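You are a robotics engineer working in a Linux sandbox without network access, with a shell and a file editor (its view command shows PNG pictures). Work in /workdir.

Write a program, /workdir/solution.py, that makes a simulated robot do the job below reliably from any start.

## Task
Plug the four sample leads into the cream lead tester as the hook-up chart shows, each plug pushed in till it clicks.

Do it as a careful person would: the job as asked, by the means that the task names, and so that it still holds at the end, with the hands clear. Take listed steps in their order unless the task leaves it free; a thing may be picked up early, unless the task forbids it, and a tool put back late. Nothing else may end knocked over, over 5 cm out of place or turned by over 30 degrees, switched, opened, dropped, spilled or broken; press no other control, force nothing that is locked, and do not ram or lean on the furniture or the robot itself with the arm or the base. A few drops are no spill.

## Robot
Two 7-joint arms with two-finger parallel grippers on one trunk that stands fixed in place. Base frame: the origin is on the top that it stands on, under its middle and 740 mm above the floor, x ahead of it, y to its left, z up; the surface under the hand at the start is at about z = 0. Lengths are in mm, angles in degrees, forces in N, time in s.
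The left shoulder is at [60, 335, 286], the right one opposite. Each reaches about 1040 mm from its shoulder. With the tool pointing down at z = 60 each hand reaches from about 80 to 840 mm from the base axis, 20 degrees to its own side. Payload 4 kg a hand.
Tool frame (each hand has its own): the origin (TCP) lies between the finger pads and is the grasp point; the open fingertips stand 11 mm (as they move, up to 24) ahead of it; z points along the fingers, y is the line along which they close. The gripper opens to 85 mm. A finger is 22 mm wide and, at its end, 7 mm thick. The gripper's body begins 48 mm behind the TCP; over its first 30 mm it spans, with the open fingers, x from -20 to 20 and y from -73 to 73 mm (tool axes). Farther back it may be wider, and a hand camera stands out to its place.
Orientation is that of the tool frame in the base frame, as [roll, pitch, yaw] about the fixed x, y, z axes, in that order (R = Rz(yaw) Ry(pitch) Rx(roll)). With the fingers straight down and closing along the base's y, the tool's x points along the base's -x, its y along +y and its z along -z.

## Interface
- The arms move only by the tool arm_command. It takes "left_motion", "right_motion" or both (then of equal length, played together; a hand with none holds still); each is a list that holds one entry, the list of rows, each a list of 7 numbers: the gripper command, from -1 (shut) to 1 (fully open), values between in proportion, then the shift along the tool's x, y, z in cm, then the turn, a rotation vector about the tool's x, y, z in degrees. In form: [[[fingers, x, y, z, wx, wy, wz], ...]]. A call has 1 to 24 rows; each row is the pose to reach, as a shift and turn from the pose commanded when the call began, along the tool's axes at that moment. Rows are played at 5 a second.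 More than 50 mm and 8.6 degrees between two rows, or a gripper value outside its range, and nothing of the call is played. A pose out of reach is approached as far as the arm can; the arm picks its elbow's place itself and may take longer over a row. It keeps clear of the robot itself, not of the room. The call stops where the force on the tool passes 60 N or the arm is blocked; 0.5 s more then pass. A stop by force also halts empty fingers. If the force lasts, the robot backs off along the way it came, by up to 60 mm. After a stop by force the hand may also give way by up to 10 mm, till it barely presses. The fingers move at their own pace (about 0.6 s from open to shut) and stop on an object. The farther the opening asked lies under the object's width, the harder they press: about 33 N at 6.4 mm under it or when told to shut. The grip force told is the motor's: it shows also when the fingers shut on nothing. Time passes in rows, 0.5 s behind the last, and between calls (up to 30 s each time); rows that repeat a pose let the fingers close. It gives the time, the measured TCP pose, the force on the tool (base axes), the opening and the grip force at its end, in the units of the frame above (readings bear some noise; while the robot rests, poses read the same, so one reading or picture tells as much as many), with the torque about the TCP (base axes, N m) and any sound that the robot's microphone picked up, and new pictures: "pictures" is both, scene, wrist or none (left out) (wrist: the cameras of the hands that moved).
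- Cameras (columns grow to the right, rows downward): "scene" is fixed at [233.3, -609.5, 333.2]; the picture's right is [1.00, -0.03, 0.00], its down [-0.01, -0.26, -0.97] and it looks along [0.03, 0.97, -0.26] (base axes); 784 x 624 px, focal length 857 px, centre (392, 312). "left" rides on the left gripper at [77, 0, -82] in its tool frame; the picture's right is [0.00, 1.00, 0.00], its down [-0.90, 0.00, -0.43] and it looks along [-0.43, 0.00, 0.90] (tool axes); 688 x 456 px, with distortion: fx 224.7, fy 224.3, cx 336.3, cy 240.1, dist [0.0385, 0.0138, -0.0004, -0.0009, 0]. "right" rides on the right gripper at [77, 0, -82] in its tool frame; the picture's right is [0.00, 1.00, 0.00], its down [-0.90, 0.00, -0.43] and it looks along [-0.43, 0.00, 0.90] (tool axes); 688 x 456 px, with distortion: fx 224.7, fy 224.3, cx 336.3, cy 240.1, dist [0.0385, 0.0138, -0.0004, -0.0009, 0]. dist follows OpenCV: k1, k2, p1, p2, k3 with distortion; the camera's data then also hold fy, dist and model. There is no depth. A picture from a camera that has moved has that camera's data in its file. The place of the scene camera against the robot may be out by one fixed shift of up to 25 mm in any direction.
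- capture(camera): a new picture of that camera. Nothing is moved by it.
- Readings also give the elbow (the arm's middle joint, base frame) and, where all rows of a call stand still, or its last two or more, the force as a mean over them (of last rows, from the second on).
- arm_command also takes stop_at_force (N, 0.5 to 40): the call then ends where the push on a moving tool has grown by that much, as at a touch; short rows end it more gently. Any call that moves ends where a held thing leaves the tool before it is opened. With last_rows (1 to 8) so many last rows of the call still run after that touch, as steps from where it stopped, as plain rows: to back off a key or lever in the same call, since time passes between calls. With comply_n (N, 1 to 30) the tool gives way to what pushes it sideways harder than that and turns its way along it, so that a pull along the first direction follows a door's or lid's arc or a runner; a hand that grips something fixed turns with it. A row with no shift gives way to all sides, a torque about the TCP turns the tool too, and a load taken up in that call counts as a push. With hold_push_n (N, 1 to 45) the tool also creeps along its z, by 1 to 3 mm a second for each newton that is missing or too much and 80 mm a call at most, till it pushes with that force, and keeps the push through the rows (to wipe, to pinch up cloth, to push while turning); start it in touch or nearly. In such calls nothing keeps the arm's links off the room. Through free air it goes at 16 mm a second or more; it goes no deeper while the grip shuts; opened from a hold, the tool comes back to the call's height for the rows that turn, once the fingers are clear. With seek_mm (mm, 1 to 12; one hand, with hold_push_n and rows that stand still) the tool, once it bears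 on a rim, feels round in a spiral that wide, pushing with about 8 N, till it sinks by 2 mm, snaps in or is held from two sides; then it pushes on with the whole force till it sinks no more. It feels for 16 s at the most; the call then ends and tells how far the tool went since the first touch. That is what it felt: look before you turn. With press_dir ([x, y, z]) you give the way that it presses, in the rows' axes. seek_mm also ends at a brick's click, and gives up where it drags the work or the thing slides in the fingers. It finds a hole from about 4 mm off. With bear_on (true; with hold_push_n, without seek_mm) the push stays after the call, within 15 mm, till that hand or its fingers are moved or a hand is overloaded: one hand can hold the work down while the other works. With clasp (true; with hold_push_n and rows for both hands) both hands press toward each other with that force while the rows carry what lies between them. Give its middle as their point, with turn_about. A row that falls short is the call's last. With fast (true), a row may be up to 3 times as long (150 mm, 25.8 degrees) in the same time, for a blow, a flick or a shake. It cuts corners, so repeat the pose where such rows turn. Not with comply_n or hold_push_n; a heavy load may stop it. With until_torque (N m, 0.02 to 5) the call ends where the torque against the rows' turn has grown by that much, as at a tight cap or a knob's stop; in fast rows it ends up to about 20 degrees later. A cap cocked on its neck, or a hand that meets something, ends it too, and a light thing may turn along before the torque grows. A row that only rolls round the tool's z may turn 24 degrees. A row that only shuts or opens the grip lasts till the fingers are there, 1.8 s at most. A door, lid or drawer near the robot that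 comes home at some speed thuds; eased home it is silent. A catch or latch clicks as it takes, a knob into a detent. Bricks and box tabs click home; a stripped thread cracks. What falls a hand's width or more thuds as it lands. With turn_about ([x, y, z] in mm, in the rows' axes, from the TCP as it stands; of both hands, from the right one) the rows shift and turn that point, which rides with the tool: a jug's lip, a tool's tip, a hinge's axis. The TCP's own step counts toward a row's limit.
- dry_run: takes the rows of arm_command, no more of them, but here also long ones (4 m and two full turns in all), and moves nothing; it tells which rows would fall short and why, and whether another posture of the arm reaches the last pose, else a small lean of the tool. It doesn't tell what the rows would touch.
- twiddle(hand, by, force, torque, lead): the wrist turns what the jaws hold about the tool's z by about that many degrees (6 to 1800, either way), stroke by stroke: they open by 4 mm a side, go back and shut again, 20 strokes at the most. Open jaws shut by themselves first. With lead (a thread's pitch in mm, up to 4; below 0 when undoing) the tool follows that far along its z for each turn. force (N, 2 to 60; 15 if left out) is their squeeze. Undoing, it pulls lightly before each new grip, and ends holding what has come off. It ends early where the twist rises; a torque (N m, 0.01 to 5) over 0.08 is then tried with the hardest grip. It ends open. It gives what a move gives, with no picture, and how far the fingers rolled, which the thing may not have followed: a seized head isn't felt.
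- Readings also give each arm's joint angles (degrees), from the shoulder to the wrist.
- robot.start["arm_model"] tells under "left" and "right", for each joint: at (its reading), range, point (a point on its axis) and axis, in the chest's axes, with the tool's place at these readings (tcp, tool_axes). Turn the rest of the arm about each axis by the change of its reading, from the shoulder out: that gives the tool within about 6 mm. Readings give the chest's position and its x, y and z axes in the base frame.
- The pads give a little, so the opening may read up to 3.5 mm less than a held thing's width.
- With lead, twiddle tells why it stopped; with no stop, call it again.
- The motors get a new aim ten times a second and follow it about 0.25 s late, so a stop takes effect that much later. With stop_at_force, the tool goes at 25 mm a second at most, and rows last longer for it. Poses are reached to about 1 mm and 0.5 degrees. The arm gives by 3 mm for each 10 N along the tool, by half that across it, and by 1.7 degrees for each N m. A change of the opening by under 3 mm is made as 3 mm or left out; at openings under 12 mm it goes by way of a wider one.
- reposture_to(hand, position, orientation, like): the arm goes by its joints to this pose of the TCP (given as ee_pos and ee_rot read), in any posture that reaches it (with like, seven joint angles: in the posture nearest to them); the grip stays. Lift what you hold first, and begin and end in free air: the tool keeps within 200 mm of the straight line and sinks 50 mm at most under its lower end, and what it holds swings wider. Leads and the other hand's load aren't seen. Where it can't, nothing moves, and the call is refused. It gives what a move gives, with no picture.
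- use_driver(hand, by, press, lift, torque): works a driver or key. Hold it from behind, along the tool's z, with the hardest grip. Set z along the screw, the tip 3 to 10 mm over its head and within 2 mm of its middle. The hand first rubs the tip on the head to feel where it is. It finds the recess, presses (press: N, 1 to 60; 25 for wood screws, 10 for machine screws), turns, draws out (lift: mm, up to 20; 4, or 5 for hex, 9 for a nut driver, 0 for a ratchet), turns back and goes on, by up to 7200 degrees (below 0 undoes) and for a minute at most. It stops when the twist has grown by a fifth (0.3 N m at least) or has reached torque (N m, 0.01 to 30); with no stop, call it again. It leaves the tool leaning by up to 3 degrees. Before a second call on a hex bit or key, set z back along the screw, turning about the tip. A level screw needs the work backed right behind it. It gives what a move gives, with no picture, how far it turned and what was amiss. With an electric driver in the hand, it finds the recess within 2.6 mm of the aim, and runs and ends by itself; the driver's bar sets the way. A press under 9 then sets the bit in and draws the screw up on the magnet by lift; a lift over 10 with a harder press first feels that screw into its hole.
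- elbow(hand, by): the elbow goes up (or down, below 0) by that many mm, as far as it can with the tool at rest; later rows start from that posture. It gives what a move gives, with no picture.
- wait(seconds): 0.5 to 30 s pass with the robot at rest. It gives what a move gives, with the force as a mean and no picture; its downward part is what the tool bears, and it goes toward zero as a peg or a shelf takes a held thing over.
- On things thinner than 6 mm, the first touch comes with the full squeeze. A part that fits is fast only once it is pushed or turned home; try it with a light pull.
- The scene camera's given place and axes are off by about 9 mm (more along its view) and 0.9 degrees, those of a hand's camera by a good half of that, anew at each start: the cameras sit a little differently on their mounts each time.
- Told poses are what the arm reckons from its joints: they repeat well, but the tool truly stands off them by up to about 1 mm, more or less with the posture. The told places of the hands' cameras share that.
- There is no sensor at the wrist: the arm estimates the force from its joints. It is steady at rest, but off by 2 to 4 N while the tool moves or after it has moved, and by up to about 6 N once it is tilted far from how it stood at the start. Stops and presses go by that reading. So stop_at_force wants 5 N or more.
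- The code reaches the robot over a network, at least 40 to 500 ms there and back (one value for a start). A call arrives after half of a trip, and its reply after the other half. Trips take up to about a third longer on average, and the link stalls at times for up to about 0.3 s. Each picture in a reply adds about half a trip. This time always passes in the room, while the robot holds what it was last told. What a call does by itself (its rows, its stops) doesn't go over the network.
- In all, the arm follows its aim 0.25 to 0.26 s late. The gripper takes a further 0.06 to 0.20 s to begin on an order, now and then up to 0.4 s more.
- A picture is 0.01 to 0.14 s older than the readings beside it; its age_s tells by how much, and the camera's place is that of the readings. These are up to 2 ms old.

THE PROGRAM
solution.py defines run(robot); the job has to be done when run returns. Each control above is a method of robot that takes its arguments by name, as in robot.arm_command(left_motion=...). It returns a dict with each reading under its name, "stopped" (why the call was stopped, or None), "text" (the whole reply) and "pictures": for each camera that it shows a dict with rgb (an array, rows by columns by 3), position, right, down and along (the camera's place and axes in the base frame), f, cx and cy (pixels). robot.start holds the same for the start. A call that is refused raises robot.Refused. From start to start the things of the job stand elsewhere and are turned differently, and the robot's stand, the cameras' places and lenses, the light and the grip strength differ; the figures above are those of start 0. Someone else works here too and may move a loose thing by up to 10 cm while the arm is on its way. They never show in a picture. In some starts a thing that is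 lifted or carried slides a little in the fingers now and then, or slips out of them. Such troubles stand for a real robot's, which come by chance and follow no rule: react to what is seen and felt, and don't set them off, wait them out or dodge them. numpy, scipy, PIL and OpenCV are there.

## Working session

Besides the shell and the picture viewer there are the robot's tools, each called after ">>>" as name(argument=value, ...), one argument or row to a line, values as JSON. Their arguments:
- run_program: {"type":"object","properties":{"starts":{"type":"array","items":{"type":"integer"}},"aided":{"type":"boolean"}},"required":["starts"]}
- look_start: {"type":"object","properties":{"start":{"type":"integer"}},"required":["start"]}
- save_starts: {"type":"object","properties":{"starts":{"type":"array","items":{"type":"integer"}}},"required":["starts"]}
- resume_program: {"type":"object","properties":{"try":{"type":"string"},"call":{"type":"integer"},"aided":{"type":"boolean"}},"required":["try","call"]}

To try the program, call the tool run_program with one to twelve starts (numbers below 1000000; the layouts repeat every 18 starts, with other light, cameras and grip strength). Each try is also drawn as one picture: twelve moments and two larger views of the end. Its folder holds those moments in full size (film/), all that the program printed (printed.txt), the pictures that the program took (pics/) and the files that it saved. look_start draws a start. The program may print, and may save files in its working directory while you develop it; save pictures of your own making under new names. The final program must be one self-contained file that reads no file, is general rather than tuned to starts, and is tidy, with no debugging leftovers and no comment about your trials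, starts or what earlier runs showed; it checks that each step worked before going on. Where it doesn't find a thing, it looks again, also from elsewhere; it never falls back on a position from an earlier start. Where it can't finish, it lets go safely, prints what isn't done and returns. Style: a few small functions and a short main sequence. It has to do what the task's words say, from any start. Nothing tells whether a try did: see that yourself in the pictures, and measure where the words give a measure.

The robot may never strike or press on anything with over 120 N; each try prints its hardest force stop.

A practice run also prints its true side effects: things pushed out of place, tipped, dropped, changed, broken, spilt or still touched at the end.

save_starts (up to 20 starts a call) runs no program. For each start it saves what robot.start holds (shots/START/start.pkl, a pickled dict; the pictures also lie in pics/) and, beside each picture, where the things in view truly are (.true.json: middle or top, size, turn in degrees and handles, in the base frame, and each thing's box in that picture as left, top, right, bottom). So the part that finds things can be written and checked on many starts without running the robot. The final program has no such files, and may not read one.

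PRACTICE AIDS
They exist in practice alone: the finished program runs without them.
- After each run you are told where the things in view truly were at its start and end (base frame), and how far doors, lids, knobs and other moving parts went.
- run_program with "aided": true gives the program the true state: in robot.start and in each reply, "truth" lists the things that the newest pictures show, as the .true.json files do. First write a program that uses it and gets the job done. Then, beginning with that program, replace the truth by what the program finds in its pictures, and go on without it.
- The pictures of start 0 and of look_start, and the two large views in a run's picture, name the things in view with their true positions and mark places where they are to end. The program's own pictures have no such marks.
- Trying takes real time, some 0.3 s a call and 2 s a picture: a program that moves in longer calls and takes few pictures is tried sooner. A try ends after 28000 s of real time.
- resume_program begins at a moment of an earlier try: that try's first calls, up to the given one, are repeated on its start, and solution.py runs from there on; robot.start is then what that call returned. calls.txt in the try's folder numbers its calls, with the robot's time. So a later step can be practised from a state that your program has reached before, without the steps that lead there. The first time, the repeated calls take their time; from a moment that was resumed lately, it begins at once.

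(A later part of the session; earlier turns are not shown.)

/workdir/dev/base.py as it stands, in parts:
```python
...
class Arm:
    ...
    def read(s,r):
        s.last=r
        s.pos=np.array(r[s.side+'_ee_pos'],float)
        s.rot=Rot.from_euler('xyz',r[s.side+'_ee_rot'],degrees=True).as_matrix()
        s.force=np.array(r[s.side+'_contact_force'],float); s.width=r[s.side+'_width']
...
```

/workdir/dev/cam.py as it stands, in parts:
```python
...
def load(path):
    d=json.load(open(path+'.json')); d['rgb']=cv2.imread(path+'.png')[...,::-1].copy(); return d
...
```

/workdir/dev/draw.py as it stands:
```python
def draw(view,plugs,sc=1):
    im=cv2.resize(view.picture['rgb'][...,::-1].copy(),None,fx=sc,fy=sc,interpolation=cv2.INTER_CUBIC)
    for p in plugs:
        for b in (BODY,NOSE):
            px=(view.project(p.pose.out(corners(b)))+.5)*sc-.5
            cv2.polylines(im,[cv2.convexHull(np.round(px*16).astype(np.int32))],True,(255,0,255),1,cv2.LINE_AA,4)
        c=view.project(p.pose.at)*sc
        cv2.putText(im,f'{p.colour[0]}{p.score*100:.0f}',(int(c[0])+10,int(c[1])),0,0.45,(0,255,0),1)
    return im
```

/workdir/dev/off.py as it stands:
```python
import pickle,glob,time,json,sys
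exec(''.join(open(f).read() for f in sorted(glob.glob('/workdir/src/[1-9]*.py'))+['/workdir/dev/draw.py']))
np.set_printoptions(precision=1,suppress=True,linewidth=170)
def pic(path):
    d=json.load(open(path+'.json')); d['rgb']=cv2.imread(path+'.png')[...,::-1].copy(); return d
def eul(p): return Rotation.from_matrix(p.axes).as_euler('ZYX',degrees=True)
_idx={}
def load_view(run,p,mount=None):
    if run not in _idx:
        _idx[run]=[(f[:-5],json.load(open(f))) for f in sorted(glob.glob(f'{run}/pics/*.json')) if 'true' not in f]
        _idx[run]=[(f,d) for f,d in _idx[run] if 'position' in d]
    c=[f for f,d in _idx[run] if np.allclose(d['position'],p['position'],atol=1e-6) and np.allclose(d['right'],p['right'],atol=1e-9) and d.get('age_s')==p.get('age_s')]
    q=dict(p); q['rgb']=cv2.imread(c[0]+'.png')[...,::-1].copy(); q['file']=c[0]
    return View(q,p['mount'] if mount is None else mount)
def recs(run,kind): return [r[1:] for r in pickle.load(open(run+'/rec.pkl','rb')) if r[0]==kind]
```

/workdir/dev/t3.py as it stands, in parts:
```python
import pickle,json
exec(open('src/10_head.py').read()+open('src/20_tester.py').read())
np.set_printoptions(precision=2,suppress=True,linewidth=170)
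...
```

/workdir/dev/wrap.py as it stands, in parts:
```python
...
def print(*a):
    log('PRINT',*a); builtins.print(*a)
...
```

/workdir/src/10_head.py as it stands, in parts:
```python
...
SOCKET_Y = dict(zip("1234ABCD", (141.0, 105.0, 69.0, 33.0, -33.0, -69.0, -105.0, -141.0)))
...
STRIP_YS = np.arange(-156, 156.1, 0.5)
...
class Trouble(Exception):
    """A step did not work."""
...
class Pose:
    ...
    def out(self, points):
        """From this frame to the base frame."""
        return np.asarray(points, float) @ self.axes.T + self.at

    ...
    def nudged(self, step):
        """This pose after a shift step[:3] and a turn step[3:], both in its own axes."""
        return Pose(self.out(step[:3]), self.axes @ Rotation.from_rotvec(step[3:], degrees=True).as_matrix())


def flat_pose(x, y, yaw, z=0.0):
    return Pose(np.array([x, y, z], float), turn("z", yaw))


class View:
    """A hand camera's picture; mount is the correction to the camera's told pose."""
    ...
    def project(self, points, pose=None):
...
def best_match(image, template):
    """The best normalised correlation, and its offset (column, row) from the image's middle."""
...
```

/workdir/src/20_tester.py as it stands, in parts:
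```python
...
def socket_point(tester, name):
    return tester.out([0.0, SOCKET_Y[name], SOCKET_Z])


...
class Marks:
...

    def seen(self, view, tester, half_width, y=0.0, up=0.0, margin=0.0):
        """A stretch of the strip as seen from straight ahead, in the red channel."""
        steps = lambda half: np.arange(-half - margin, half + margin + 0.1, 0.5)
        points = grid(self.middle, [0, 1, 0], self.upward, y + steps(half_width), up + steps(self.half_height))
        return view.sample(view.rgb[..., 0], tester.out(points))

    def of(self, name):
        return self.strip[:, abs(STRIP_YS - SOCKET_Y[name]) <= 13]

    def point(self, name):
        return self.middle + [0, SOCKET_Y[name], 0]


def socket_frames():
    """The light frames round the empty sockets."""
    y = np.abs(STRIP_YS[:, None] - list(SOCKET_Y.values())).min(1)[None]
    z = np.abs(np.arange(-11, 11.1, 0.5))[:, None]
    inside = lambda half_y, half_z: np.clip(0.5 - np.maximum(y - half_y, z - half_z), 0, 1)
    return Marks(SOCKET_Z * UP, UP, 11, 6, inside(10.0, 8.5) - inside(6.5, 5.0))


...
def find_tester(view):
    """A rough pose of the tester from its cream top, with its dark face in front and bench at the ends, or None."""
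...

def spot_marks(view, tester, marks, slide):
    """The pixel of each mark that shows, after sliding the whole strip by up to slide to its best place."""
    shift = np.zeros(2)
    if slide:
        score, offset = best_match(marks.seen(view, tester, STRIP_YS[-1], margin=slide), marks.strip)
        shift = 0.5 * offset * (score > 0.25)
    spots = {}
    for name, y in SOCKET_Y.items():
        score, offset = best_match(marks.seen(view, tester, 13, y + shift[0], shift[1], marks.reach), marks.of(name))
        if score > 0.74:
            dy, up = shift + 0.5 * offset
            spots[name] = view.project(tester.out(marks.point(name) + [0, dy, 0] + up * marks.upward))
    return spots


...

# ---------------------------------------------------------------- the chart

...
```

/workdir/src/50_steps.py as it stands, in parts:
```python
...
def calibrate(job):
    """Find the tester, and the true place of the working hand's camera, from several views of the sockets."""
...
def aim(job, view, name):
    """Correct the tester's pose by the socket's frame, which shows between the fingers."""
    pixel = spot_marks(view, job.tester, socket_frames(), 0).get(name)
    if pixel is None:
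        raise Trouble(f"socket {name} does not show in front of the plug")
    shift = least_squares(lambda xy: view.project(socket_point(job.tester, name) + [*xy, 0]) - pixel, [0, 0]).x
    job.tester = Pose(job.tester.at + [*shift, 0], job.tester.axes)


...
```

View /workdir/v/a.png

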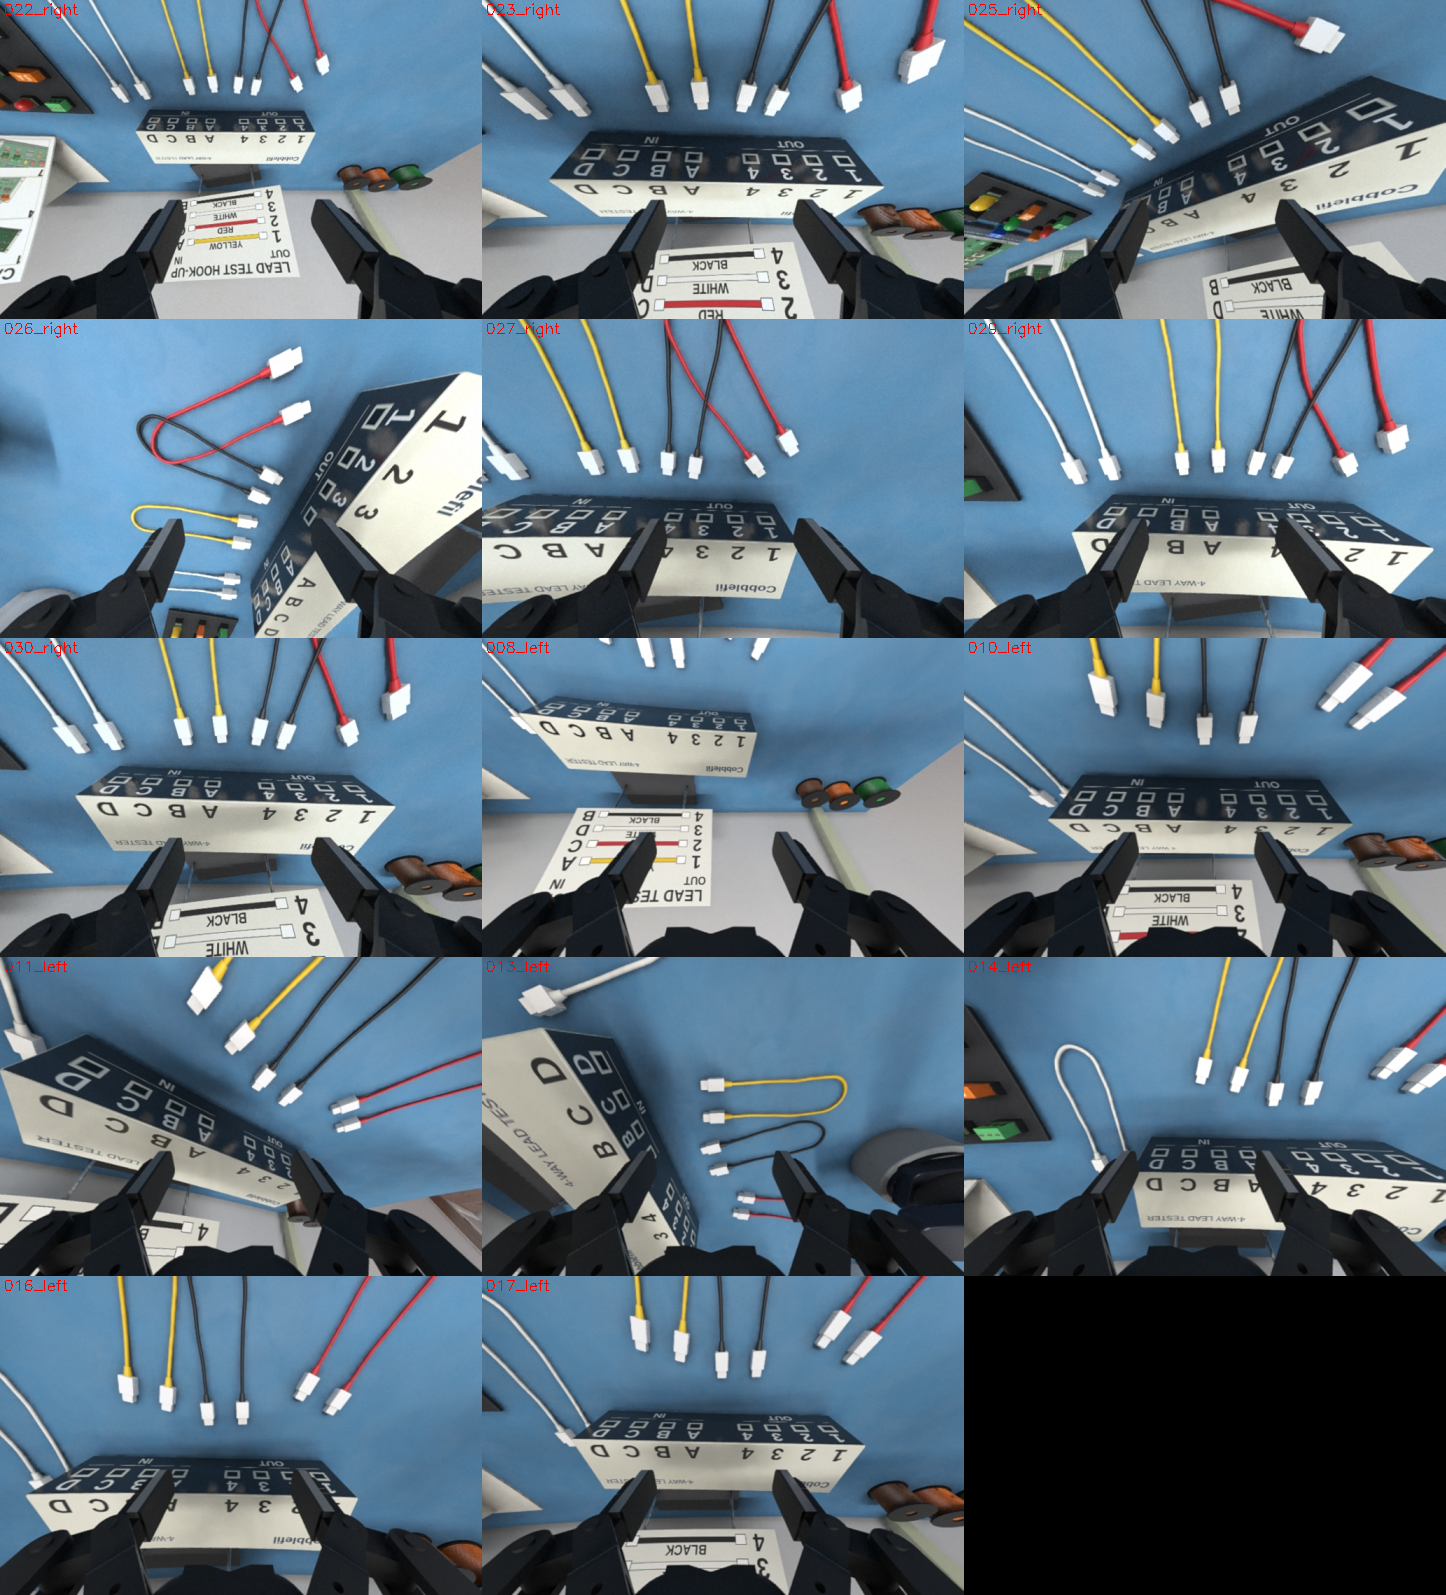

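```bash
cd /workdir && cat > dev/t9.py <<'E'
exec(open('/workdir/dev/off.py').read())
def calib_sets():
    for run in sorted(glob.glob('runs/0*')):
        if int(run[5:8])<9: continue
        for side in ('left','right'):
            fs=[f[:-4] for f in sorted(glob.glob(f'{run}/pics/*_{side}.png')) if '/000_' not in f][:7]
            if len(fs)==7: yield run,side,[View(pic(f)) for f in fs]
if __name__=='__main__':
  for run,side,V in calib_sets():
    t=find_tester(V[0]); M=socket_frames()
    print(run,side,t.at,t.yaw)
    for v in V[1:]:
        s,o=best_match(M.seen(v,t,STRIP_YS[-1],margin=24),M.strip); sh=.5*o*(s>.25)
        print('   ',round(float(s),2),sh,[int(100*best_match(M.seen(v,t,13,y+sh[0],sh[1],M.reach),M.of(n))[0]) for n,y in SOCKET_Y.items()])
E
python3 dev/t9.py; python3 - <<'E'
import json,glob
for s in (1,2,3,4):
    d=json.load(open(f'/workdir/shots/{s}/pics/000_scene.true.json'))
    d=d['things'] if isinstance(d,dict) else d
    print(s,[(x['centre'],x['yaw']) for x in d if 'tester' in x['name']])
E
```

```text
runs/009_start0 left [366.  45.   0.] 2.0
    0.5 [-0.8  1.4] [86, 87, 87, 87, 83, 83, 85, 0]
    0.5 [-1.3  1.4] [32, 57, 88, 88, 86, 85, 84, 83]
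    0.62 [-2.4  1.9] [75, 80, 81, 84, 87, 87, 87, 84]
    0.59 [-2.7  1.5] [83, 84, 87, 89, 88, 87, 86, 85]
    0.51 [0.2 1.3] [90, 88, 89, 88, 86, 85, 86, 0]
    0.43 [-2.1  4. ] [84, 83, 84, 86, 84, 0, 0, 0]
runs/009_start0 right [363.  48.   0.] 2.0
    0.58 [-0.5  2. ] [89, 89, 90, 91, 89, 88, 87, 87]
    0.51 [1.  4.1] [90, 89, 90, 88, 85, 0, 0, 14]
    0.26 [ 2.2 10.2] [83, 81, 81, 80, 0, 18, 19, 0]
    0.33 [1.2 6.5] [87, 86, 87, 85, 83, 0, 0, 23]
    0.53 [-1.7  5.4] [85, 86, 86, 87, 86, 84, 85, 0]
    0.44 [-1.1  5.1] [82, 83, 84, 83, 81, 80, 80, 0]
runs/009_start1 left [399. -15.   0.] -2.0
    0.0 [0. 0.] [0, 0, 0, 0, 0, 0, 0, 0]
    0.0 [0. 0.] [0, 0, 0, 0, 0, 0, 0, 0]
    0.0 [0. 0.] [0, 0, 0, 0, 0, 0, 0, 0]
    0.0 [0. 0.] [0, 0, 0, 0, 0, 0, 0, 0]
    0.0 [0. 0.] [0, 0, 0, 0, 0, 0, 0, 0]
    0.0 [0. 0.] [0, 0, 0, 0, 0, 0, 0, 0]
runs/010_start1 left [399. -15.   0.] -2.0
    0.48 [-4.6  6.5] [93, 89, 95, 89, 85, 89, 87, 83]
    0.48 [-4.6  6.3] [0, 0, 87, 87, 90, 86, 92, 83]
    0.36 [-3.5  4.8] [15, 0, 0, 85, 92, 90, 92, 86]
    0.47 [-5.9  8. ] [87, 89, 89, 90, 89, 85, 86, 73]
    0.41 [-5.   6.6] [93, 91, 91, 89, 82, 83, 79, 0]
    0.43 [-4.3  4.4] [88, 90, 90, 90, 86, 0, 0, 0]
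runs/010_start1 right [384. -21.   0.] 2.0
    0.27 [3.8 4. ] [0, 0, 0, 80, 86, 91, 90, 87]
    0.21 [0. 0.] [32, 0, 0, 0, 0, 14, 17, 0]
    0.09 [0. 0.] [13, 0, 0, 10, 0, 8, 0, 0]
    0.31 [ 9.6 14.2] [0, 0, 34, 0, 84, 90, 81, 70]
    0.29 [ 5.7 11. ] [0, 0, 0, 0, 83, 86, 92, 85]
    0.27 [4.3 7.2] [0, 28, 34, 23, 87, 88, 88, 79]
runs/010_start2 left [ 297. -105.    0.] -2.0
    0.25 [0. 0.] [13, 0, 31, 29, 32, 18, 18, 21]
    0.15 [0. 0.] [0, 0, 36, 0, 0, 32, 0, 0]
    0.0 [0. 0.] [0, 12, 0, 0, 0, 5, 15, 0]
    0.11 [-0.  0.] [0, 36, 41, 34, 36, 0, 0, 0]
    0.28 [19.3 18.9] [0, 0, 0, 38, 0, 63, 72, 74]
    0.14 [0. 0.] [0, 0, 22, 0, 0, 18, 0, 0]
runs/010_start3 left [423.  18.   0.] 0.0
    0.31 [4.6 3.8] [25, 25, 0, 0, 71, 76, 79, 80]
    0.31 [2.4 2.9] [11, 19, 0, 0, 77, 79, 79, 79]
    0.39 [-4.6 -1.5] [54, 59, 78, 83, 85, 86, 0, 0]
    0.31 [-11.5   3.6] [74, 74, 80, 81, 0, 0, 0, 29]
    0.33 [5.6 2.1] [24, 22, 0, 0, 82, 81, 82, 83]
    0.25 [-0.  0.] [0, 0, 24, 0, 0, 0, 0, 0]
runs/010_start3 right [420.  12.   0.] 0.0
    0.51 [-2.   3.5] [82, 87, 89, 88, 85, 88, 90, 89]
    0.77 [1.4 1. ] [85, 91, 91, 90, 91, 89, 88, 8]
    0.74 [ 4.2 -0.4] [89, 91, 91, 90, 85, 82, 79, 71]
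    0.54 [3.6 4.6] [78, 86, 87, 86, 87, 87, 88, 85]
    0.44 [-3.5  6. ] [73, 81, 86, 87, 85, 86, 87, 0]
    0.41 [-2.   6.6] [73, 81, 84, 84, 85, 85, 85, 0]
runs/010_start4 left [348. -18.   0.] -2.0
    0.8 [-0.1  2.7] [94, 94, 94, 94, 85, 90, 91, 91]
    0.77 [-0.6  3.3] [81, 81, 91, 93, 87, 88, 90, 90]
    0.68 [-1.7  5.9] [79, 78, 85, 88, 90, 88, 87, 87]
    0.76 [-1.6  5.3] [88, 89, 90, 90, 90, 88, 90, 89]
    0.71 [-0.4  4.1] [92, 92, 92, 92, 89, 89, 88, 87]
    0.69 [0.1 3.1] [90, 89, 90, 91, 87, 87, 89, 86]
runs/010_start4 right [342. -21.   0.] -2.0
    0.66 [-0.3  6. ] [91, 90, 92, 91, 87, 87, 88, 89]
    0.75 [2.9 6.8] [95, 94, 92, 92, 82, 86, 83, 33]
    0.48 [ 4.2 12.9] [90, 89, 87, 86, 76, 74, 0, 0]
    0.39 [ 0.3 13.8] [86, 87, 87, 87, 82, 84, 81, 0]
    0.55 [-3.  13.7] [84, 86, 86, 87, 84, 82, 86, 0]
    0.68 [-0.2  9.5] [81, 84, 84, 84, 84, 84, 83, 81]
1 [([443.0, -24.0, 40.0], -91.0)]
2 []
3 [([471.0, 16.0, 40.0], -90.0)]
4 [([393.0, -20.0, 40.0], -91.0)]
```

```bash
cd /workdir && cut -c1-230 runs/010_start4/log.txt | grep -v "stops so far" | head -70; ls shots/2/pics
```

```text
calib 12 left [393.3 -19.1   0. ] -1.1 [ 0.8 -1.3  2.7  0.2 -0.  -0.4] [[393.0, -20.0, 40.0]]
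calib 22 right [392.4 -21.    0. ] -1.2 [ 2.1 -2.5 10.4 -0.2  0.1 -0.1] [[393.0, -20.0, 40.0]]
chart 23 {'red': ['2', 'C'], 'yellow': ['1', 'A'], 'black': ['4', 'B'], 'white': ['3', 'D']}
SURVEY 25 65.8 [347.5 -20.2] -1.2 w(-71,-167,34|99) w(-97,-131,37|98) b(-86,46,-2|98) y(-55,-77,-8|98) r(-88,193,-4|98) y(-50,-33,-8|97) r(-91,149,-5|96) b(-86,91,-2|96)
 move black [-86.   46.4] -> B
  inspect p18 black 0.97 [261.3  28.4   8.4] [-0.9  4.3  5.3] TRUE bla [262.0, 29.0, 6.0] yaw -1.0 tilt 90 [0.0, 12.0]
  grasp [-5.  -0.  19.7] [-0.9 -4.3  5.3] 27 entry [ 0.   0.  13.9]
  held 32 [  4.7   0.  -19.2] 15.2 [35.3, 40.0, -29.5, 114.9, 25.6, 29.1, 97.9]
  in hand p21 true [  5.4  -0.1 -21.5] tilt 95 [35.0, 51.0] yaw 0 believed [  4.7   0.  -19.2] 15.2 force [ 0.9  0.5 -1.2]
  aim [ 0.3 -0.1]
  push B False 43 0.5/5 0.8/12 0.9/18 0.8/1 | yz [0.7 1.1] F [1.4 5. ] helper [-4.2, 8.4, 41.1]
PRINT the black plug did not click into socket B
SURVEY 52 130.8 [347.5 -20.2] -1.3 w(-71,-166,34|99) w(-97,-131,36|98) y(-55,-78,-8|98) b(-81,80,49|98) r(-89,193,-4|97) b(-23,-55,-5|97) y(-49,-32,-8|97) r(-91,148,-5|97)
 move black [-22.8 -54.7] -> B
  inspect p24 black 0.97 [321.5 -74.7   8.5] [-3.5  4.   3.8] TRUE bla [323.0, -74.0, 6.0] yaw -4.0 tilt 90 [0.0, 12.0]
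  grasp [-8.   0.  19.7] [-3.5 -4.   3.8] 22 entry [-48.   48.   13.4]
      # 58 arm_command 150.1 stopped in row 3 (right hand): the force on the tool changed by as much as was asked; the commanded pose now lies on the row's line, as far along as the tool got ["stopped in row 3 (right hand): the fo
PRINT the right hand did not get to its place (stopped in row 3 (right hand): the force on the tool changed by as much as was asked; the commanded pose now lies on the row's line, as far along as the tool got)
SURVEY 66 175.6 [348.1 -20.1] -1.1 y(-17,-27,-4|99) b(-23,-56,-5|99) w(-72,-166,34|99) b(-81,81,49|99) w(-97,-131,35|98) r(-89,193,-4|97) r(-91,148,-4|97) w(-17,-85,169|92)
 move yellow [-17.1 -27.5] -> A
  inspect p33 yellow 0.91 [327.3 -46.7   8.4] [-3.8  2.8  1.7] TRUE yel [328.0, -46.0, 6.0] yaw -4.0 tilt 90 [0.0, 12.0]
PRINT the yellow plug lies too near the tester
SURVEY 77 209.7 [348.  -20.1] -1.1 b(-23,-56,-5|100) w(-72,-166,35|99) b(-82,80,49|99) w(-98,-130,35|99) r(-88,192,-5|98) r(-91,148,-5|97) w(-16,-28,175|95) w(-17,-86,169|93)
 move red [-90.9 147.9] -> 2
  inspect p42 red 0.98 [258.9 131.5   6. ] [-4.3 -0.  -0. ] TRUE red [259.0, 131.0, 6.0] yaw -4.0 tilt 90 [0.0, 12.0]
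  grasp [-5.  -0.  19.7] [-4.3  0.  -0. ] 27 entry [ 0.   0.  12.7]
  held 87 [  4.7   0.  -19.4] 14.7 [42.4, 28.9, -3.8, 137.3, 8.4, 13.9, 130.6]
PRINT the helping hand does not bear on the tester
SURVEY 104 287.3 [348.7 -18.5] -0.9 b(-23,-55,-7|100) w(-72,-166,34|100) r(-79,193,36|100) y(-19,-27,-6|100) r(-39,106,12|99) w(-98,-131,36|99) b(-81,81,53|94) y(-19,-84,-13|92)
 move yellow [-18.6 -26.7] -> 1
  inspect p51 yellow 0.91 [328.1 -45.3   6. ] [-4.3 -0.  -0. ] TRUE yel [328.0, -46.0, 6.0] yaw -4.0 tilt 90 [0.0, 12.0]
  grasp [-8.   2.  19.7] [-4.3  0.  -0. ] 27 entry [-36.   -0.   12.7]
PRINT the left hand did not get to its place (stopped in row 17 (left hand): the force on the tool changed by as much as was asked; the commanded pose now lies on the row's line, as far along as the tool got)
SURVEY 117 327.2 [348.8 -18.6] -0.9 y(-18,-27,-6|100) r(-79,193,35|100) w(-72,-166,34|99) w(-98,-131,37|99) r(-39,106,12|99) b(-21,-56,-8|99) b(-81,81,52|95) w(-19,-84,167|91) b(-114,-297,-180|55)
 move red [-38.7 105.8] -> 2
  inspect p60 red 0.98 [310.7  87.8   8.6] [11.3  9.6 -0.7] TRUE red [311.0, 87.0, 8.0] yaw 12.0 tilt 80 [-2.0, 17.0]
  grasp [-8.   0.  19.7] [11.3 -9.6 -0.7] 27 entry [ 0.   0.  13.3]
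  held 124 [  8.4   0.  -19.3] 15.2 [28.2, 35.4, -13.0, 119.6, -0.3, 31.2, 129.5]
  in hand p63 true [  8.9  -0.4 -20.6] tilt 90 [38.0, 50.0] yaw 1 believed [  8.4   0.  -19.3] 14.7 force [ 2.2 -2.9 -2.3]
  aim [0.7 0.4]
  push 2 True 137 0.2/2 1.5/7 3.3/12 4.2/17 8.7/17 8.7/0 | yz [-1.1  0.9] F [-3.2  1. ] helper [-4.4, -10.7, 39.2]
  seated [-11.2  -1.   -0. ] red [[394.0, -20.0, 40.0]]
SURVEY 150 409.0 [348.7 -18.4] -0.9 w(-72,-166,34|100) r(-69,198,44|99) w(-97,-130,34|99) b(-81,81,49|97) b(-18,-56,-3|94) y(-19,-26,-2|93) y(-19,-84,-13|91)
 move red [-69.3 197.7] -> C
  inspect p71 red 0.98 [281.9 178.1   6. ] [42.3  0.   0. ] TRUE red [282.0, 179.0, 6.0] yaw 42.0 tilt 90 [0.0, 12.0]
  grasp [-5.   0.  19.7] [42.3 -0.   0. ] 27 entry [ 0.   0.  12.7]
  held 160 [  5.    0.  -19.7] 14.7 [59.2, 50.2, -13.2, 82.8, 13.7, 48.6, 145.5]
  in hand p74 true [  6.1   0.3 -20. ] tilt 90 [39.0, 51.0] yaw 0 believed [  5.    0.  -19.7] 14.7 force [-0.4 -1.  -0.6]
PRINT socket C does not show in front of the plug
SURVEY 180 503.9 [348.1 -20.7] -1.1 y(-18,-27,-4|100) w(-72,-167,35|99) w(-98,-130,36|99) b(-82,80,50|98) b(-17,-57,-5|97) r(-43,-80,-43|81) w(-19,-81,-10|70)
PRINT seated {'2': 'red'}
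000_left.json
000_left.png
000_left.true.json
000_right.json
000_right.png
000_right.true.json
000_scene.json
000_scene.png
000_scene.true.json
```

```bash
cd /workdir && python3 - <<'E'
import re
s=open('src/20_tester.py').read()
old=s[s.index('def spot_marks'):s.index('# ---------------------------------------------------------------- the chart')]
new='''def align_marks(view, tester, marks):
    """The pose near a rough one in which the whole strip fits this one picture best."""
    fits = []
    for x, yaw in itertools.product(range(-30, 31, 6), (-4, -2, 0, 2, 4)):
        pose = tester.nudged(np.array([x, 0, 0, 0, 0, yaw]))
        score, offset = best_match(marks.seen(view, pose, STRIP_YS[-1], margin=20), marks.strip)
        fits.append((score, Pose(pose.out(0.5 * (offset[0] * np.array([0, 1, 0]) + offset[1] * marks.upward)), pose.axes)))
    return max(fits, key=lambda fit: fit[0])[1]


def spot_marks(view, tester, marks):
    """The pixel of each mark that shows near its expected place."""
    spots = {}
    for name, y in SOCKET_Y.items():
        score, offset = best_match(marks.seen(view, tester, 13, y, marks.reach), marks.of(name))
        if score > 0.74:
            dy, up = 0.5 * offset
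            spots[name] = view.project(tester.out(marks.point(name) + [0, dy, 0] + up * marks.upward))
    return spots


def fit_tester(views, tester, marks, calibrate=False):
    """The tester's pose from its marks, and the camera's mount, which is fitted too with calibrate."""
    mount = views[0].mount
    for rough in (calibrate, False, False):
        spots = [spot_marks(view, align_marks(view, tester, marks) if rough else tester, marks) for view in views]
        if sum(map(len, spots)) < 3 * len(views):
            raise Trouble("too few sockets are in view")

        def misses(values):
            pose, errors = flat_pose(*values[:3]), []
            for view, seen in zip(views, spots):
                camera = view.told.nudged(values[3:]) if calibrate else view.pose
                errors += [view.project(pose.out(marks.point(name)), camera) - pixel for name, pixel in seen.items()]
            return np.concatenate([np.ravel(errors), values[3:] / [16, 16, 16, 2, 2, 2] if calibrate else []])

        fit = least_squares(misses, [*tester.at[:2], tester.yaw, *(mount if calibrate else [])], loss="soft_l1")
        tester = flat_pose(*fit.x[:3])
        if calibrate:
            mount = fit.x[3:]
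            views = [View(view.picture, mount) for view in views]
    if np.median(np.abs(fit.fun)) > 1.0:
        raise Trouble("the sockets do not fit the tester's shape")
    return tester, mount


'''
s=s.replace(old,new)
s=s.replace('''def seen(self, view, tester, half_width, y=0.0, up=0.0, margin=0.0):''','''def seen(self, view, tester, half_width, y=0.0, margin=0.0):''').replace("y + steps(half_width), up + steps(self.half_height))","y + steps(half_width), steps(self.half_height))")
open('src/20_tester.py','w').write(s)
s=open('src/50_steps.py').read()
s=s.replace("spot_marks(view, job.tester, socket_frames(), 0)","spot_marks(view, job.tester, socket_frames())")
open('src/50_steps.py','w').write(s)
E
cat > dev/t10.py <<'E'
__name__='x'
exec(open('/workdir/dev/t9.py').read())
for run,side,V in calib_sets():
    t=find_tester(V[0]); M=socket_frames(); t0=time.time()
    try: T,m=fit_tester(V[1:],t,M,True)
    except Trouble as e: print(run,side,e); continue
    W=[View(v.picture,m) for v in V]
    S=[spot_marks(v,T,M) for v in W]
    E=[np.array([v.project(socket_point(T,n))-p for n,p in s.items()]).reshape(-1,2) for v,s in zip(W,S)]
    print(run,side,T.out([45,0,0]),round(T.yaw,2),np.round(m,2).tolist(),[len(s) for s in S],round(time.time()-t0,1),'rms',np.round([np.sqrt((e**2).mean()) if len(e) else 0 for e in E],2).tolist())
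E
python3 dev/t10.py
```

```text
runs/009_start0 left [413.2  47.8   0. ] 2.43 [-0.25, 2.34, -3.39, 0.45, 0.09, -0.1] [8, 8, 6, 8, 8, 8, 8] 4.9 rms [0.2, 0.17, 0.2, 0.07, 0.1, 0.15, 0.12]
runs/009_start0 right [413.2  48.6   0. ] 2.24 [-0.63, 0.7, 1.73, -0.19, -0.25, 0.34] [8, 8, 6, 7, 8, 8, 8] 4.2 rms [0.27, 0.31, 0.21, 0.18, 0.17, 0.23, 0.03]
runs/009_start1 left too few sockets are in view
runs/010_start1 left [442.3 -23.1   0. ] -0.78 [-0.91, -4.64, 4.26, 0.35, -0.29, -0.1] [8, 8, 8, 8, 8, 8, 8] 4.3 rms [0.1, 0.13, 0.25, 0.16, 0.08, 0.14, 0.16]
runs/010_start1 right [442.9 -24.1   0. ] -0.75 [-8.4, 1.67, 12.08, -0.33, 0.11, 0.29] [8, 8, 6, 6, 8, 8, 8] 4.2 rms [0.19, 0.18, 0.14, 0.12, 0.17, 0.1, 0.17]
runs/010_start2 left [ 363. -103.    0.] -3.29 [2.73, 3.88, 1.99, -0.18, -0.08, 0.12] [8, 8, 7, 6, 8, 7, 8] 4.1 rms [0.19, 0.15, 0.2, 0.13, 0.13, 0.23, 0.13]
runs/010_start3 left [470.7  16.1   0. ] -0.13 [0.97, -0.15, -8.58, 0.04, -0.32, -0.16] [8, 8, 6, 6, 8, 8, 8] 4.1 rms [0.3, 0.05, 0.1, 0.05, 0.08, 0.08, 0.07]
runs/010_start3 right [469.7  16.9   0. ] -0.14 [5.45, 1.6, 0.58, 0.19, -0.11, -0.22] [8, 8, 7, 7, 8, 8, 8] 4.1 rms [0.26, 0.12, 0.12, 0.09, 0.09, 0.08, 0.09]
runs/010_start4 left [393.3 -19.1   0. ] -1.08 [0.82, -1.29, 2.75, 0.18, -0.02, -0.39] [8, 8, 8, 8, 8, 8, 8] 4.0 rms [0.26, 0.13, 0.22, 0.1, 0.11, 0.14, 0.1]
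runs/010_start4 right [392.4 -21.    0. ] -1.24 [2.05, -2.45, 10.45, -0.21, 0.1, -0.13] [8, 8, 7, 6, 7, 8, 8] 4.2 rms [0.09, 0.31, 0.19, 0.16, 0.31, 0.28, 0.16]
```

```bash
cd /workdir && cat > dev/t11.py <<'E'
__name__='x'
exec(open('/workdir/dev/t9.py').read())
for run,side,V in calib_sets():
    t=find_tester(V[0]); M=socket_frames(); t0=time.time()
    try: T,m=fit_tester(V[1:],t,M,True)
    except Trouble as e: continue
    W=[View(v.picture,m) for v in V]
    S=[spot_marks(v,T,M) for v in W]
    print(run,side,np.round(m,2).tolist(),V[0].focal,V[0].centre)
    for name,free in (('base',[]),('f',[0]),('c',[1,2]),('k1',[3]),('f,k1',[0,3]),('all',[0,1,2,3])):
        f0,c0,d0=V[0].focal.copy(),V[0].centre.copy(),V[0].dist.copy()
        def mis(x):
            e=np.zeros(4); e[free]=x[9:]
            P=flat_pose(*x[:3]); out=[]
            for v,s in zip(W,S):
                v.focal=f0*(1+e[0]/100); v.centre=c0+e[1:3]; v.dist=d0+[e[3]/100,0,0,0,0]
                out+=[v.project(socket_point(P,n),v.told.nudged(x[3:9]))-p for n,p in s.items()]
            return np.ravel(out)
        r=least_squares(mis,[*T.at[:2],T.yaw,*m,*[0]*len(free)])
        for v in W: v.focal,v.centre,v.dist=f0,c0,d0
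        print('    ',name,round(float(np.sqrt((r.fun**2).mean())),3),np.round(r.x[3:],2).tolist())
E
python3 dev/t11.py
```

```text
runs/009_start0 left [-0.25, 2.34, -3.39, 0.45, 0.09, -0.1] [224.7 224.3] [336.3 240.1]
     base 0.139 [-0.26, 2.15, -3.37, 0.39, 0.1, -0.08]
     f 0.131 [-0.3, 2.23, -3.86, 0.4, 0.09, -0.07, 0.29]
     c 0.118 [-0.73, 1.93, -3.33, 0.43, 0.11, -0.1, -0.45, -0.41]
     k1 0.137 [-0.32, 2.13, -3.47, 0.38, 0.12, -0.09, 0.1]
     f,k1 0.126 [-0.42, 2.23, -4.14, 0.4, 0.12, -0.08, 0.36, 0.17]
     all 0.113 [-0.75, 2.09, -3.85, 0.4, 0.11, -0.1, 0.25, -0.42, -0.14, 0.08]
runs/009_start0 right [-0.63, 0.7, 1.73, -0.19, -0.25, 0.34] [224.7 224.3] [336.3 240.1]
     base 0.204 [-0.69, 0.44, 1.73, -0.27, -0.24, 0.37]
     f 0.204 [-0.69, 0.43, 1.76, -0.27, -0.25, 0.37, -0.02]
     c 0.197 [-0.98, 0.36, 1.73, -0.21, -0.25, 0.36, -0.39, -0.31]
     k1 0.202 [-0.74, 0.43, 1.86, -0.26, -0.23, 0.36, -0.12]
     f,k1 0.201 [-0.74, 0.42, 1.93, -0.27, -0.23, 0.36, -0.04, -0.12]
     all 0.196 [-1.06, 0.41, 1.58, -0.21, -0.23, 0.35, 0.13, -0.43, -0.26, -0.06]
runs/010_start1 left [-0.91, -4.64, 4.26, 0.35, -0.29, -0.1] [224.7 224.3] [336.3 240.1]
     base 0.154 [-0.92, -4.55, 4.25, 0.38, -0.28, -0.1]
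     f 0.143 [-0.92, -4.51, 3.75, 0.38, -0.3, -0.08, 0.32]
     c 0.137 [-1.29, -4.68, 4.28, 0.42, -0.28, -0.1, -0.38, -0.33]
     k1 0.153 [-0.95, -4.56, 4.17, 0.38, -0.28, -0.1, 0.07]
     f,k1 0.138 [-0.98, -4.51, 3.51, 0.38, -0.29, -0.09, 0.38, 0.14]
     all 0.133 [-1.19, -4.55, 3.76, 0.37, -0.29, -0.09, 0.27, -0.29, 0.0, 0.08]
runs/010_start1 right [-8.4, 1.67, 12.08, -0.33, 0.11, 0.29] [224.7 224.3] [336.3 240.1]
     base 0.15 [-8.46, 1.48, 12.08, -0.38, 0.12, 0.31]
     f 0.15 [-8.46, 1.47, 12.14, -0.39, 0.12, 0.31, -0.04]
     c 0.128 [-8.91, 1.43, 12.06, -0.28, 0.12, 0.29, -0.58, -0.5]
     k1 0.149 [-8.48, 1.49, 12.14, -0.38, 0.13, 0.3, -0.05]
     f,k1 0.149 [-8.5, 1.47, 12.3, -0.38, 0.13, 0.31, -0.09, -0.08]
     all 0.128 [-8.91, 1.42, 12.15, -0.27, 0.13, 0.29, -0.02, -0.58, -0.54, -0.05]
runs/010_start2 left [2.73, 3.88, 1.99, -0.18, -0.08, 0.12] [224.7 224.3] [336.3 240.1]
     base 0.157 [2.71, 3.68, 2.02, -0.23, -0.08, 0.12]
     f 0.155 [2.72, 3.73, 1.68, -0.23, -0.09, 0.13, 0.19]
     c 0.132 [1.91, 3.19, 2.09, -0.15, -0.03, 0.11, -0.59, -0.95]
     k1 0.149 [2.67, 3.78, 1.81, -0.2, -0.06, 0.1, 0.17]
     f,k1 0.146 [2.68, 3.84, 1.41, -0.2, -0.07, 0.11, 0.22, 0.18]
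     all 0.126 [1.74, 3.16, 2.38, -0.13, -0.0, 0.09, -0.23, -0.7, -1.0, 0.09]
runs/010_start3 left [0.97, -0.15, -8.58, 0.04, -0.32, -0.16] [224.7 224.3] [336.3 240.1]
     base 0.1 [0.9, -0.6, -8.55, -0.1, -0.3, -0.15]
     f 0.097 [0.89, -0.54, -8.88, -0.09, -0.31, -0.15, 0.19]
     c 0.075 [0.6, -0.74, -8.51, 0.0, -0.3, -0.16, -0.28, -0.59]
     k1 0.097 [0.85, -0.62, -8.67, -0.11, -0.28, -0.16, 0.12]
     f,k1 0.089 [0.81, -0.55, -9.2, -0.09, -0.28, -0.15, 0.27, 0.17]
     all 0.075 [0.6, -0.72, -8.63, -0.01, -0.3, -0.16, 0.04, -0.27, -0.53, 0.03]
runs/010_start3 right [5.45, 1.6, 0.58, 0.19, -0.11, -0.22] [224.7 224.3] [336.3 240.1]
     base 0.129 [5.32, 1.52, 0.57, 0.16, -0.07, -0.21]
     f 0.127 [5.33, 1.55, 0.3, 0.17, -0.07, -0.21, 0.16]
     c 0.104 [5.05, 1.41, 0.58, 0.33, -0.1, -0.21, -0.48, -0.82]
     k1 0.129 [5.32, 1.52, 0.57, 0.16, -0.07, -0.21, -0.0]
     f,k1 0.127 [5.34, 1.55, 0.25, 0.17, -0.07, -0.21, 0.17, 0.03]
     all 0.099 [4.99, 1.53, -0.03, 0.28, -0.1, -0.22, 0.28, -0.58, -0.5, 0.13]
runs/010_start4 left [0.82, -1.29, 2.75, 0.18, -0.02, -0.39] [224.7 224.3] [336.3 240.1]
     base 0.145 [0.8, -1.03, 2.73, 0.25, -0.03, -0.37]
     f 0.145 [0.8, -1.03, 2.72, 0.25, -0.03, -0.37, 0.0]
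     c 0.128 [0.32, -1.17, 2.76, 0.28, -0.01, -0.39, -0.47, -0.28]
     k1 0.144 [0.77, -1.03, 2.66, 0.25, -0.01, -0.38, 0.06]
     f,k1 0.144 [0.77, -1.02, 2.62, 0.25, -0.02, -0.38, 0.02, 0.07]
     all 0.122 [0.18, -1.36, 3.34, 0.31, -0.0, -0.4, -0.29, -0.62, -0.57, -0.09]
runs/010_start4 right [2.05, -2.45, 10.45, -0.21, 0.1, -0.13] [224.7 224.3] [336.3 240.1]
     base 0.229 [2.05, -2.51, 10.45, -0.23, 0.1, -0.13]
     f 0.229 [2.04, -2.54, 10.57, -0.23, 0.1, -0.13, -0.08]
     c 0.228 [1.99, -2.38, 10.43, -0.27, 0.1, -0.14, -0.01, 0.35]
     k1 0.225 [2.02, -2.51, 10.63, -0.22, 0.11, -0.14, -0.19]
     f,k1 0.224 [1.99, -2.56, 10.9, -0.24, 0.11, -0.13, -0.16, -0.22]
     all 0.223 [2.04, -2.52, 10.9, -0.26, 0.11, -0.13, -0.16, 0.08, 0.17, -0.21]
```

```bash
cd /workdir && grep -n "seek" -r dev/*.py src_old runs/*/solution.py | cut -c1-220; grep -n -i "seek\|felt\|since the first" runs/00*/printed.txt | cut -c1-330 | head -20; cut -c1-250 runs/010_start3/log.txt | grep -v "stops so far" | grep -v "^PRINT the .* hand did not" | head -90
```

```text
calib 12 left [470.7  16.1   0. ] -0.1 [ 1.  -0.1 -8.6  0.  -0.3 -0.2] [[471.0, 16.0, 40.0]]
calib 22 right [469.7  16.9   0. ] -0.1 [ 5.4  1.6  0.6  0.2 -0.1 -0.2] [[471.0, 16.0, 40.0]]
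chart 23 {'red': ['2', 'C'], 'yellow': ['1', 'A'], 'black': ['4', 'B'], 'white': ['3', 'D']}
SURVEY 25 63.4 [424.8  16.8] -0.1 r(-46,207,12|98) r(-39,164,10|98) y(-56,-38,-4|98) w(-83,-144,-13|98) y(-59,5,-5|98) w(-73,-101,-14|98) b(-93,59,9|97) b(-90,91,5|97)
 move black [-92.5  59.2] -> B
  inspect p18 black 0.98 [331.4  75.9   6. ] [ 9.3 -0.   0. ] TRUE bla [333.0, 75.0, 6.0] yaw 10.0 tilt 90 [0.0, 12.0]
  grasp [-5.  -2.  19.7] [9.3 0.  0. ] 27 entry [ 0.   0.  12.7]
      # 30 arm_command 77.9 stopped in row 13 (right hand): the force on the tool changed by as much as was asked; the commanded pose now lies on the row's line, as far along as the tool got ["stopped in row 13 (right hand): the force on the tool cha
SURVEY 34 85.6 [424.9  16.7] -0.1 y(-59,5,-4|98) w(-82,-145,-14|98) w(-73,-101,-14|98) y(-56,-38,-4|98) r(-39,164,10|98) b(-90,91,4|97) r(-46,207,14|97) b(-92,59,10|97)
 move black [-92.4  59. ] -> B
  inspect p23 black 0.98 [331.5  76.    6. ] [ 9.3 -0.  -0. ] TRUE bla [333.0, 75.0, 6.0] yaw 10.0 tilt 90 [0.0, 12.0]
  grasp [-5.  -2.  19.7] [ 9.3  0.  -0. ] 27 entry [ 0.   0.  12.7]
      # 39 arm_command 99.9 stopped in row 12 (right hand): the force on the tool changed by as much as was asked; the commanded pose now lies on the row's line, as far along as the tool got ["stopped in row 12 (right hand): the force on the tool cha
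SURVEY 43 107.6 [424.8  16.7] -0.1 w(-83,-144,-13|99) y(-55,-39,-4|98) r(-39,164,10|98) r(-46,207,12|98) y(-59,5,-5|98) w(-73,-101,-14|98) b(-92,59,10|98) b(-90,91,4|97)
 move yellow [-59.1   4.7] -> 1
  inspect p28 yellow 0.99 [365.5  21.2   6. ] [-4.3  0.   0. ] TRUE yel [366.0, 21.0, 6.0] yaw -4.0 tilt 90 [0.0, 12.0]
  grasp [-5.   0.  19.7] [-4.3 -0.   0. ] 27 entry [ 0.   0.  12.7]
  held 53 [  4.8   0.  -20. ] 14.8 [41.9, 38.8, -5.1, 108.8, 5.8, 32.7, 133.7]
  in hand p31 true [  5.2  -0.1 -20. ] tilt 90 [39.0, 51.0] yaw 0 believed [  4.8   0.  -20. ] 14.8 force [-2.6 -0.5  0.4]
  aim [ 1.3 -0.2]
      # 64 arm_command 162.9 None ['heard: snap']
  push 1 True 65 0.5/2 2.5/5 5.7/7 8.0/10 8.0/-1 | yz [-1.1 -0.1] F [-0.1  2.2] helper [-10.4, -7.8, 39.9]
  seated [-10.5  -0.5   0. ] yel [[471.0, 16.0, 40.0]]
SURVEY 74 183.5 [425.7  16. ] -0.2 r(-46,207,12|100) w(-83,-145,-13|99) r(-39,164,9|99) w(-74,-102,-13|99) b(-93,60,9|99) b(-90,91,4|99) y(-66,-12,-44|99)
 move yellow [-66.2 -12.3] -> A
  inspect p35 yellow 0.97 [358.4   6.    6. ] [-44.2   0.    0. ] TRUE yel [359.0, 4.0, 6.0] yaw -44.0 tilt 88 [0.0, 13.0]
  grasp [-5.  -0.  19.7] [-44.2  -0.    0. ] 27 entry [ 0.   0.  12.7]
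  held 84 [  5.    0.  -19.7] 15.2 [49.1, 40.0, 0.5, 105.2, -0.5, 34.8, 87.5]
  in hand p38 true [  6.   -1.3 -19.8] tilt 88 [38.0, 52.0] yaw 0 believed [  5.    0.  -19.7] 14.8 force [-1.7 -0.2 -0.1]
  aim [-0.6  1.2]
      # 96 arm_command 237.5 None ['heard: snap']
  push A True 97 0.2/2 1.9/7 3.1/11 4.0/15 8.1/16 8.1/-0 | yz [-0.7  0.2] F [-0.4  2.4] helper [-5.7, 10.8, 41.2]
  seated [-10.   -1.2   1. ] yel [[471.0, 16.0, 40.0]]
SURVEY 106 260.9 [424.7  16.7] -0.1 r(-39,164,11|98) r(-46,207,12|98) w(-83,-144,-14|98) b(-90,91,4|97) b(-92,59,9|96) w(-73,-101,-14|96)
 move white [ -73.5 -101.1] -> 3
  inspect p42 white 0.97 [351.  -84.4   6. ] [-12.3   0.   -0. ] TRUE whi [351.0, -85.0, 6.0] yaw -12.0 tilt 90 [0.0, 12.0]
  grasp [-5.   0.  19.7] [-12.3  -0.   -0. ] 27 entry [ 0.   0.  12.7]
  held 116 [  4.6   0.  -20. ] 14.8 [49.9, 45.1, -8.3, 93.8, 8.7, 41.8, 130.3]
  in hand p45 true [  5.4   0.8 -20.2] tilt 90 [39.0, 51.0] yaw 0 believed [  4.6   0.  -20. ] 14.8 force [1.7 0.1 2.3]
  aim [ 1.  -0.2]
      # 127 arm_command 319.1 None ['heard: snap']
  push 3 True 128 0.5/2 1.9/6 3.9/11 7.0/15 7.0/2 | yz [-0.9 -0. ] F [0.9 3.9] helper [-12.0, -7.8, 40.9]
  seated [-11.9  -0.6  -0. ] whi [[471.0, 16.0, 40.0]]
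SURVEY 137 342.2 [425.6  16. ] -0.2 w(-92,-92,-62|100) r(-46,207,12|100) r(-39,164,9|99) b(-93,60,10|99) b(-90,91,5|93)
 move white [-92.1 -91.8] -> D
  inspect p49 white 0.97 [332.6 -73.3   6. ] [-62.  -0.  -0.] TRUE whi [333.0, -75.0, 6.0] yaw -62.0 tilt 90 [0.0, 12.0]
  grasp [-5.   0.  19.7] [-62.   0.  -0.] 27 entry [ 0.   0.  12.7]
  held 147 [  4.8   0.  -19.7] 14.8 [44.2, 34.5, 0.8, 119.8, -1.0, 25.7, 75.4]
  in hand p52 true [  5.8  -0.9 -19.9] tilt 90 [39.0, 51.0] yaw -1 believed [  4.8   0.  -19.7] 14.8 force [-1.5  0.9 -0.9]
  aim [-0.7  1. ]
      # 159 arm_command 395.9 None ['heard: snap']
  push D True 160 0.3/2 1.7/6 3.4/10 4.2/16 8.7/18 8.8/1 | yz [-0.7  0.4] F [0.2 1.5] helper [-8.0, 11.2, 40.3]
  seated [-9.5 -1.   0. ] whi [[471.0, 16.0, 40.0]]
SURVEY 169 416.9 [424.9  16.8] -0.1 r(-46,207,12|98) r(-39,164,10|97) b(-90,91,4|97) b(-93,59,10|96)
 move red [-38.8 164.2] -> 2
  inspect p56 red 0.97 [386.2 179.7   6. ] [ 9.2 -0.   0. ] TRUE red [387.0, 179.0, 6.0] yaw 9.0 tilt 90 [0.0, 12.0]
  grasp [-5.  -2.  19.7] [9.2 0.  0. ] 27 entry [-0.  12.  12.7]
      # 177 arm_command 441.0 stopped in row 14 (left hand): the force on the tool changed by as much as was asked; the commanded pose now lies on the row's line, as far along as the tool got ["stopped in row 14 (left hand): the force on the tool cha
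SURVEY 181 448.1 [425.8  16.1] -0.1 r(-46,207,11|100) b(-90,91,4|99) r(-39,164,9|99) b(-92,59,9|94)
 move black [-92.4  58.9] -> B
  inspect p61 black 0.96 [331.4  76.1   6. ] [ 9.2 -0.   0. ] TRUE bla [333.0, 75.0, 6.0] yaw 9.0 tilt 90 [0.0, 12.0]
  grasp [-8.  -0.  19.7] [9.2 0.  0. ] 22 entry [-12.    0.   12.7]
  held 191 [  8.    0.  -20.2] 14.8 [54.6, 42.4, -5.0, 99.8, 5.7, 37.9, 126.4]
  in hand p64 true [  9.1  -0.5 -20.4] tilt 90 [39.0, 51.0] yaw 0 believed [  8.    0.  -20.2] 14.8 force [-0.9 -0.6  0. ]
  aim [-0.6  0.7]
      # 203 arm_command 506.9 None ['heard: snap']
  push B True 204 1.1/2 2.7/5 4.3/10 8.7/11 8.7/1 | yz [-0.4  0.1] F [-0.6  2.5] helper [-8.1, 10.2, 43.1]
  seated [-10.   -0.8  -0. ] bla [[471.0, 16.0, 40.0]]
SURVEY 216 545.4 [424.9  16.6] -0.1 r(-39,164,10|97) r(-46,208,11|97) b(-17,120,41|93)
 move black [-17.2 119.6] -> 4
  inspect p71 black 0.89 [406.9 135.3   6. ] [39.6 -0.   0. ] TRUE bla [408.0, 134.0, 6.0] yaw 39.0 tilt 90 [0.0, 12.0]
PRINT the black plug lies too near the tester
SURVEY 223 560.6 [424.9  16.8] -0.1 r(-39,164,11|98) r(-46,207,11|97) b(-17,119,38|90)
 move red [-38.7 163.9] -> 2
  inspect p76 red 0.97 [386.4 179.6   6. ] [ 9. -0.  0.] TRUE red [387.0, 179.0, 6.0] yaw 9.0 tilt 90 [0.0, 12.0]
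  grasp [-5.  -2.  19.7] [9. 0. 0.] 27 entry [-0.  12.  12.7]
      # 231 arm_command 584.3 stopped in row 14 (left hand): the force on the tool changed by as much as was asked; the commanded pose now lies on the row's line, as far along as the tool got ["stopped in row 14 (left hand): the force on the tool cha
SURVEY 235 591.4 [425.6  15.9] -0.1 r(-39,164,10|99) r(-46,207,11|99) b(-17,119,38|92)
 move black [-16.8 118.9] -> 4
  inspect p81 black 0.89 [407.9 134.1   6. ] [39.6 -0.   0. ] TRUE bla [408.0, 134.0, 6.0] yaw 39.0 tilt 90 [0.0, 12.0]
PRINT the black plug lies too near the tester
SURVEY 242 608.5 [425.6  15.9] -0.1 r(-46,207,11|100) r(-39,164,10|99) b(-17,119,38|92)
PRINT seated {'1': 'yellow', 'A': 'yellow', '3': 'white', 'D': 'white', 'B': 'black'}
```

```bash
cd /workdir && sed -n '28,33p' runs/010_start3/calls.txt | cut -c1-400; python3 dev/t8.py runs/010_start3:0,6,7 runs/010_start4:1,3
```

```text
28 72.2 s arm_command
29 73.7 s arm_command
30 77.9 s arm_command
31 79.1 s arm_command
32 80.9 s arm_command
33 83.1 s arm_command
0 black 0.2; 6 red 0.2; 7 black 0.2; 1 black 0.1; 3 yellow 0.1; 
```

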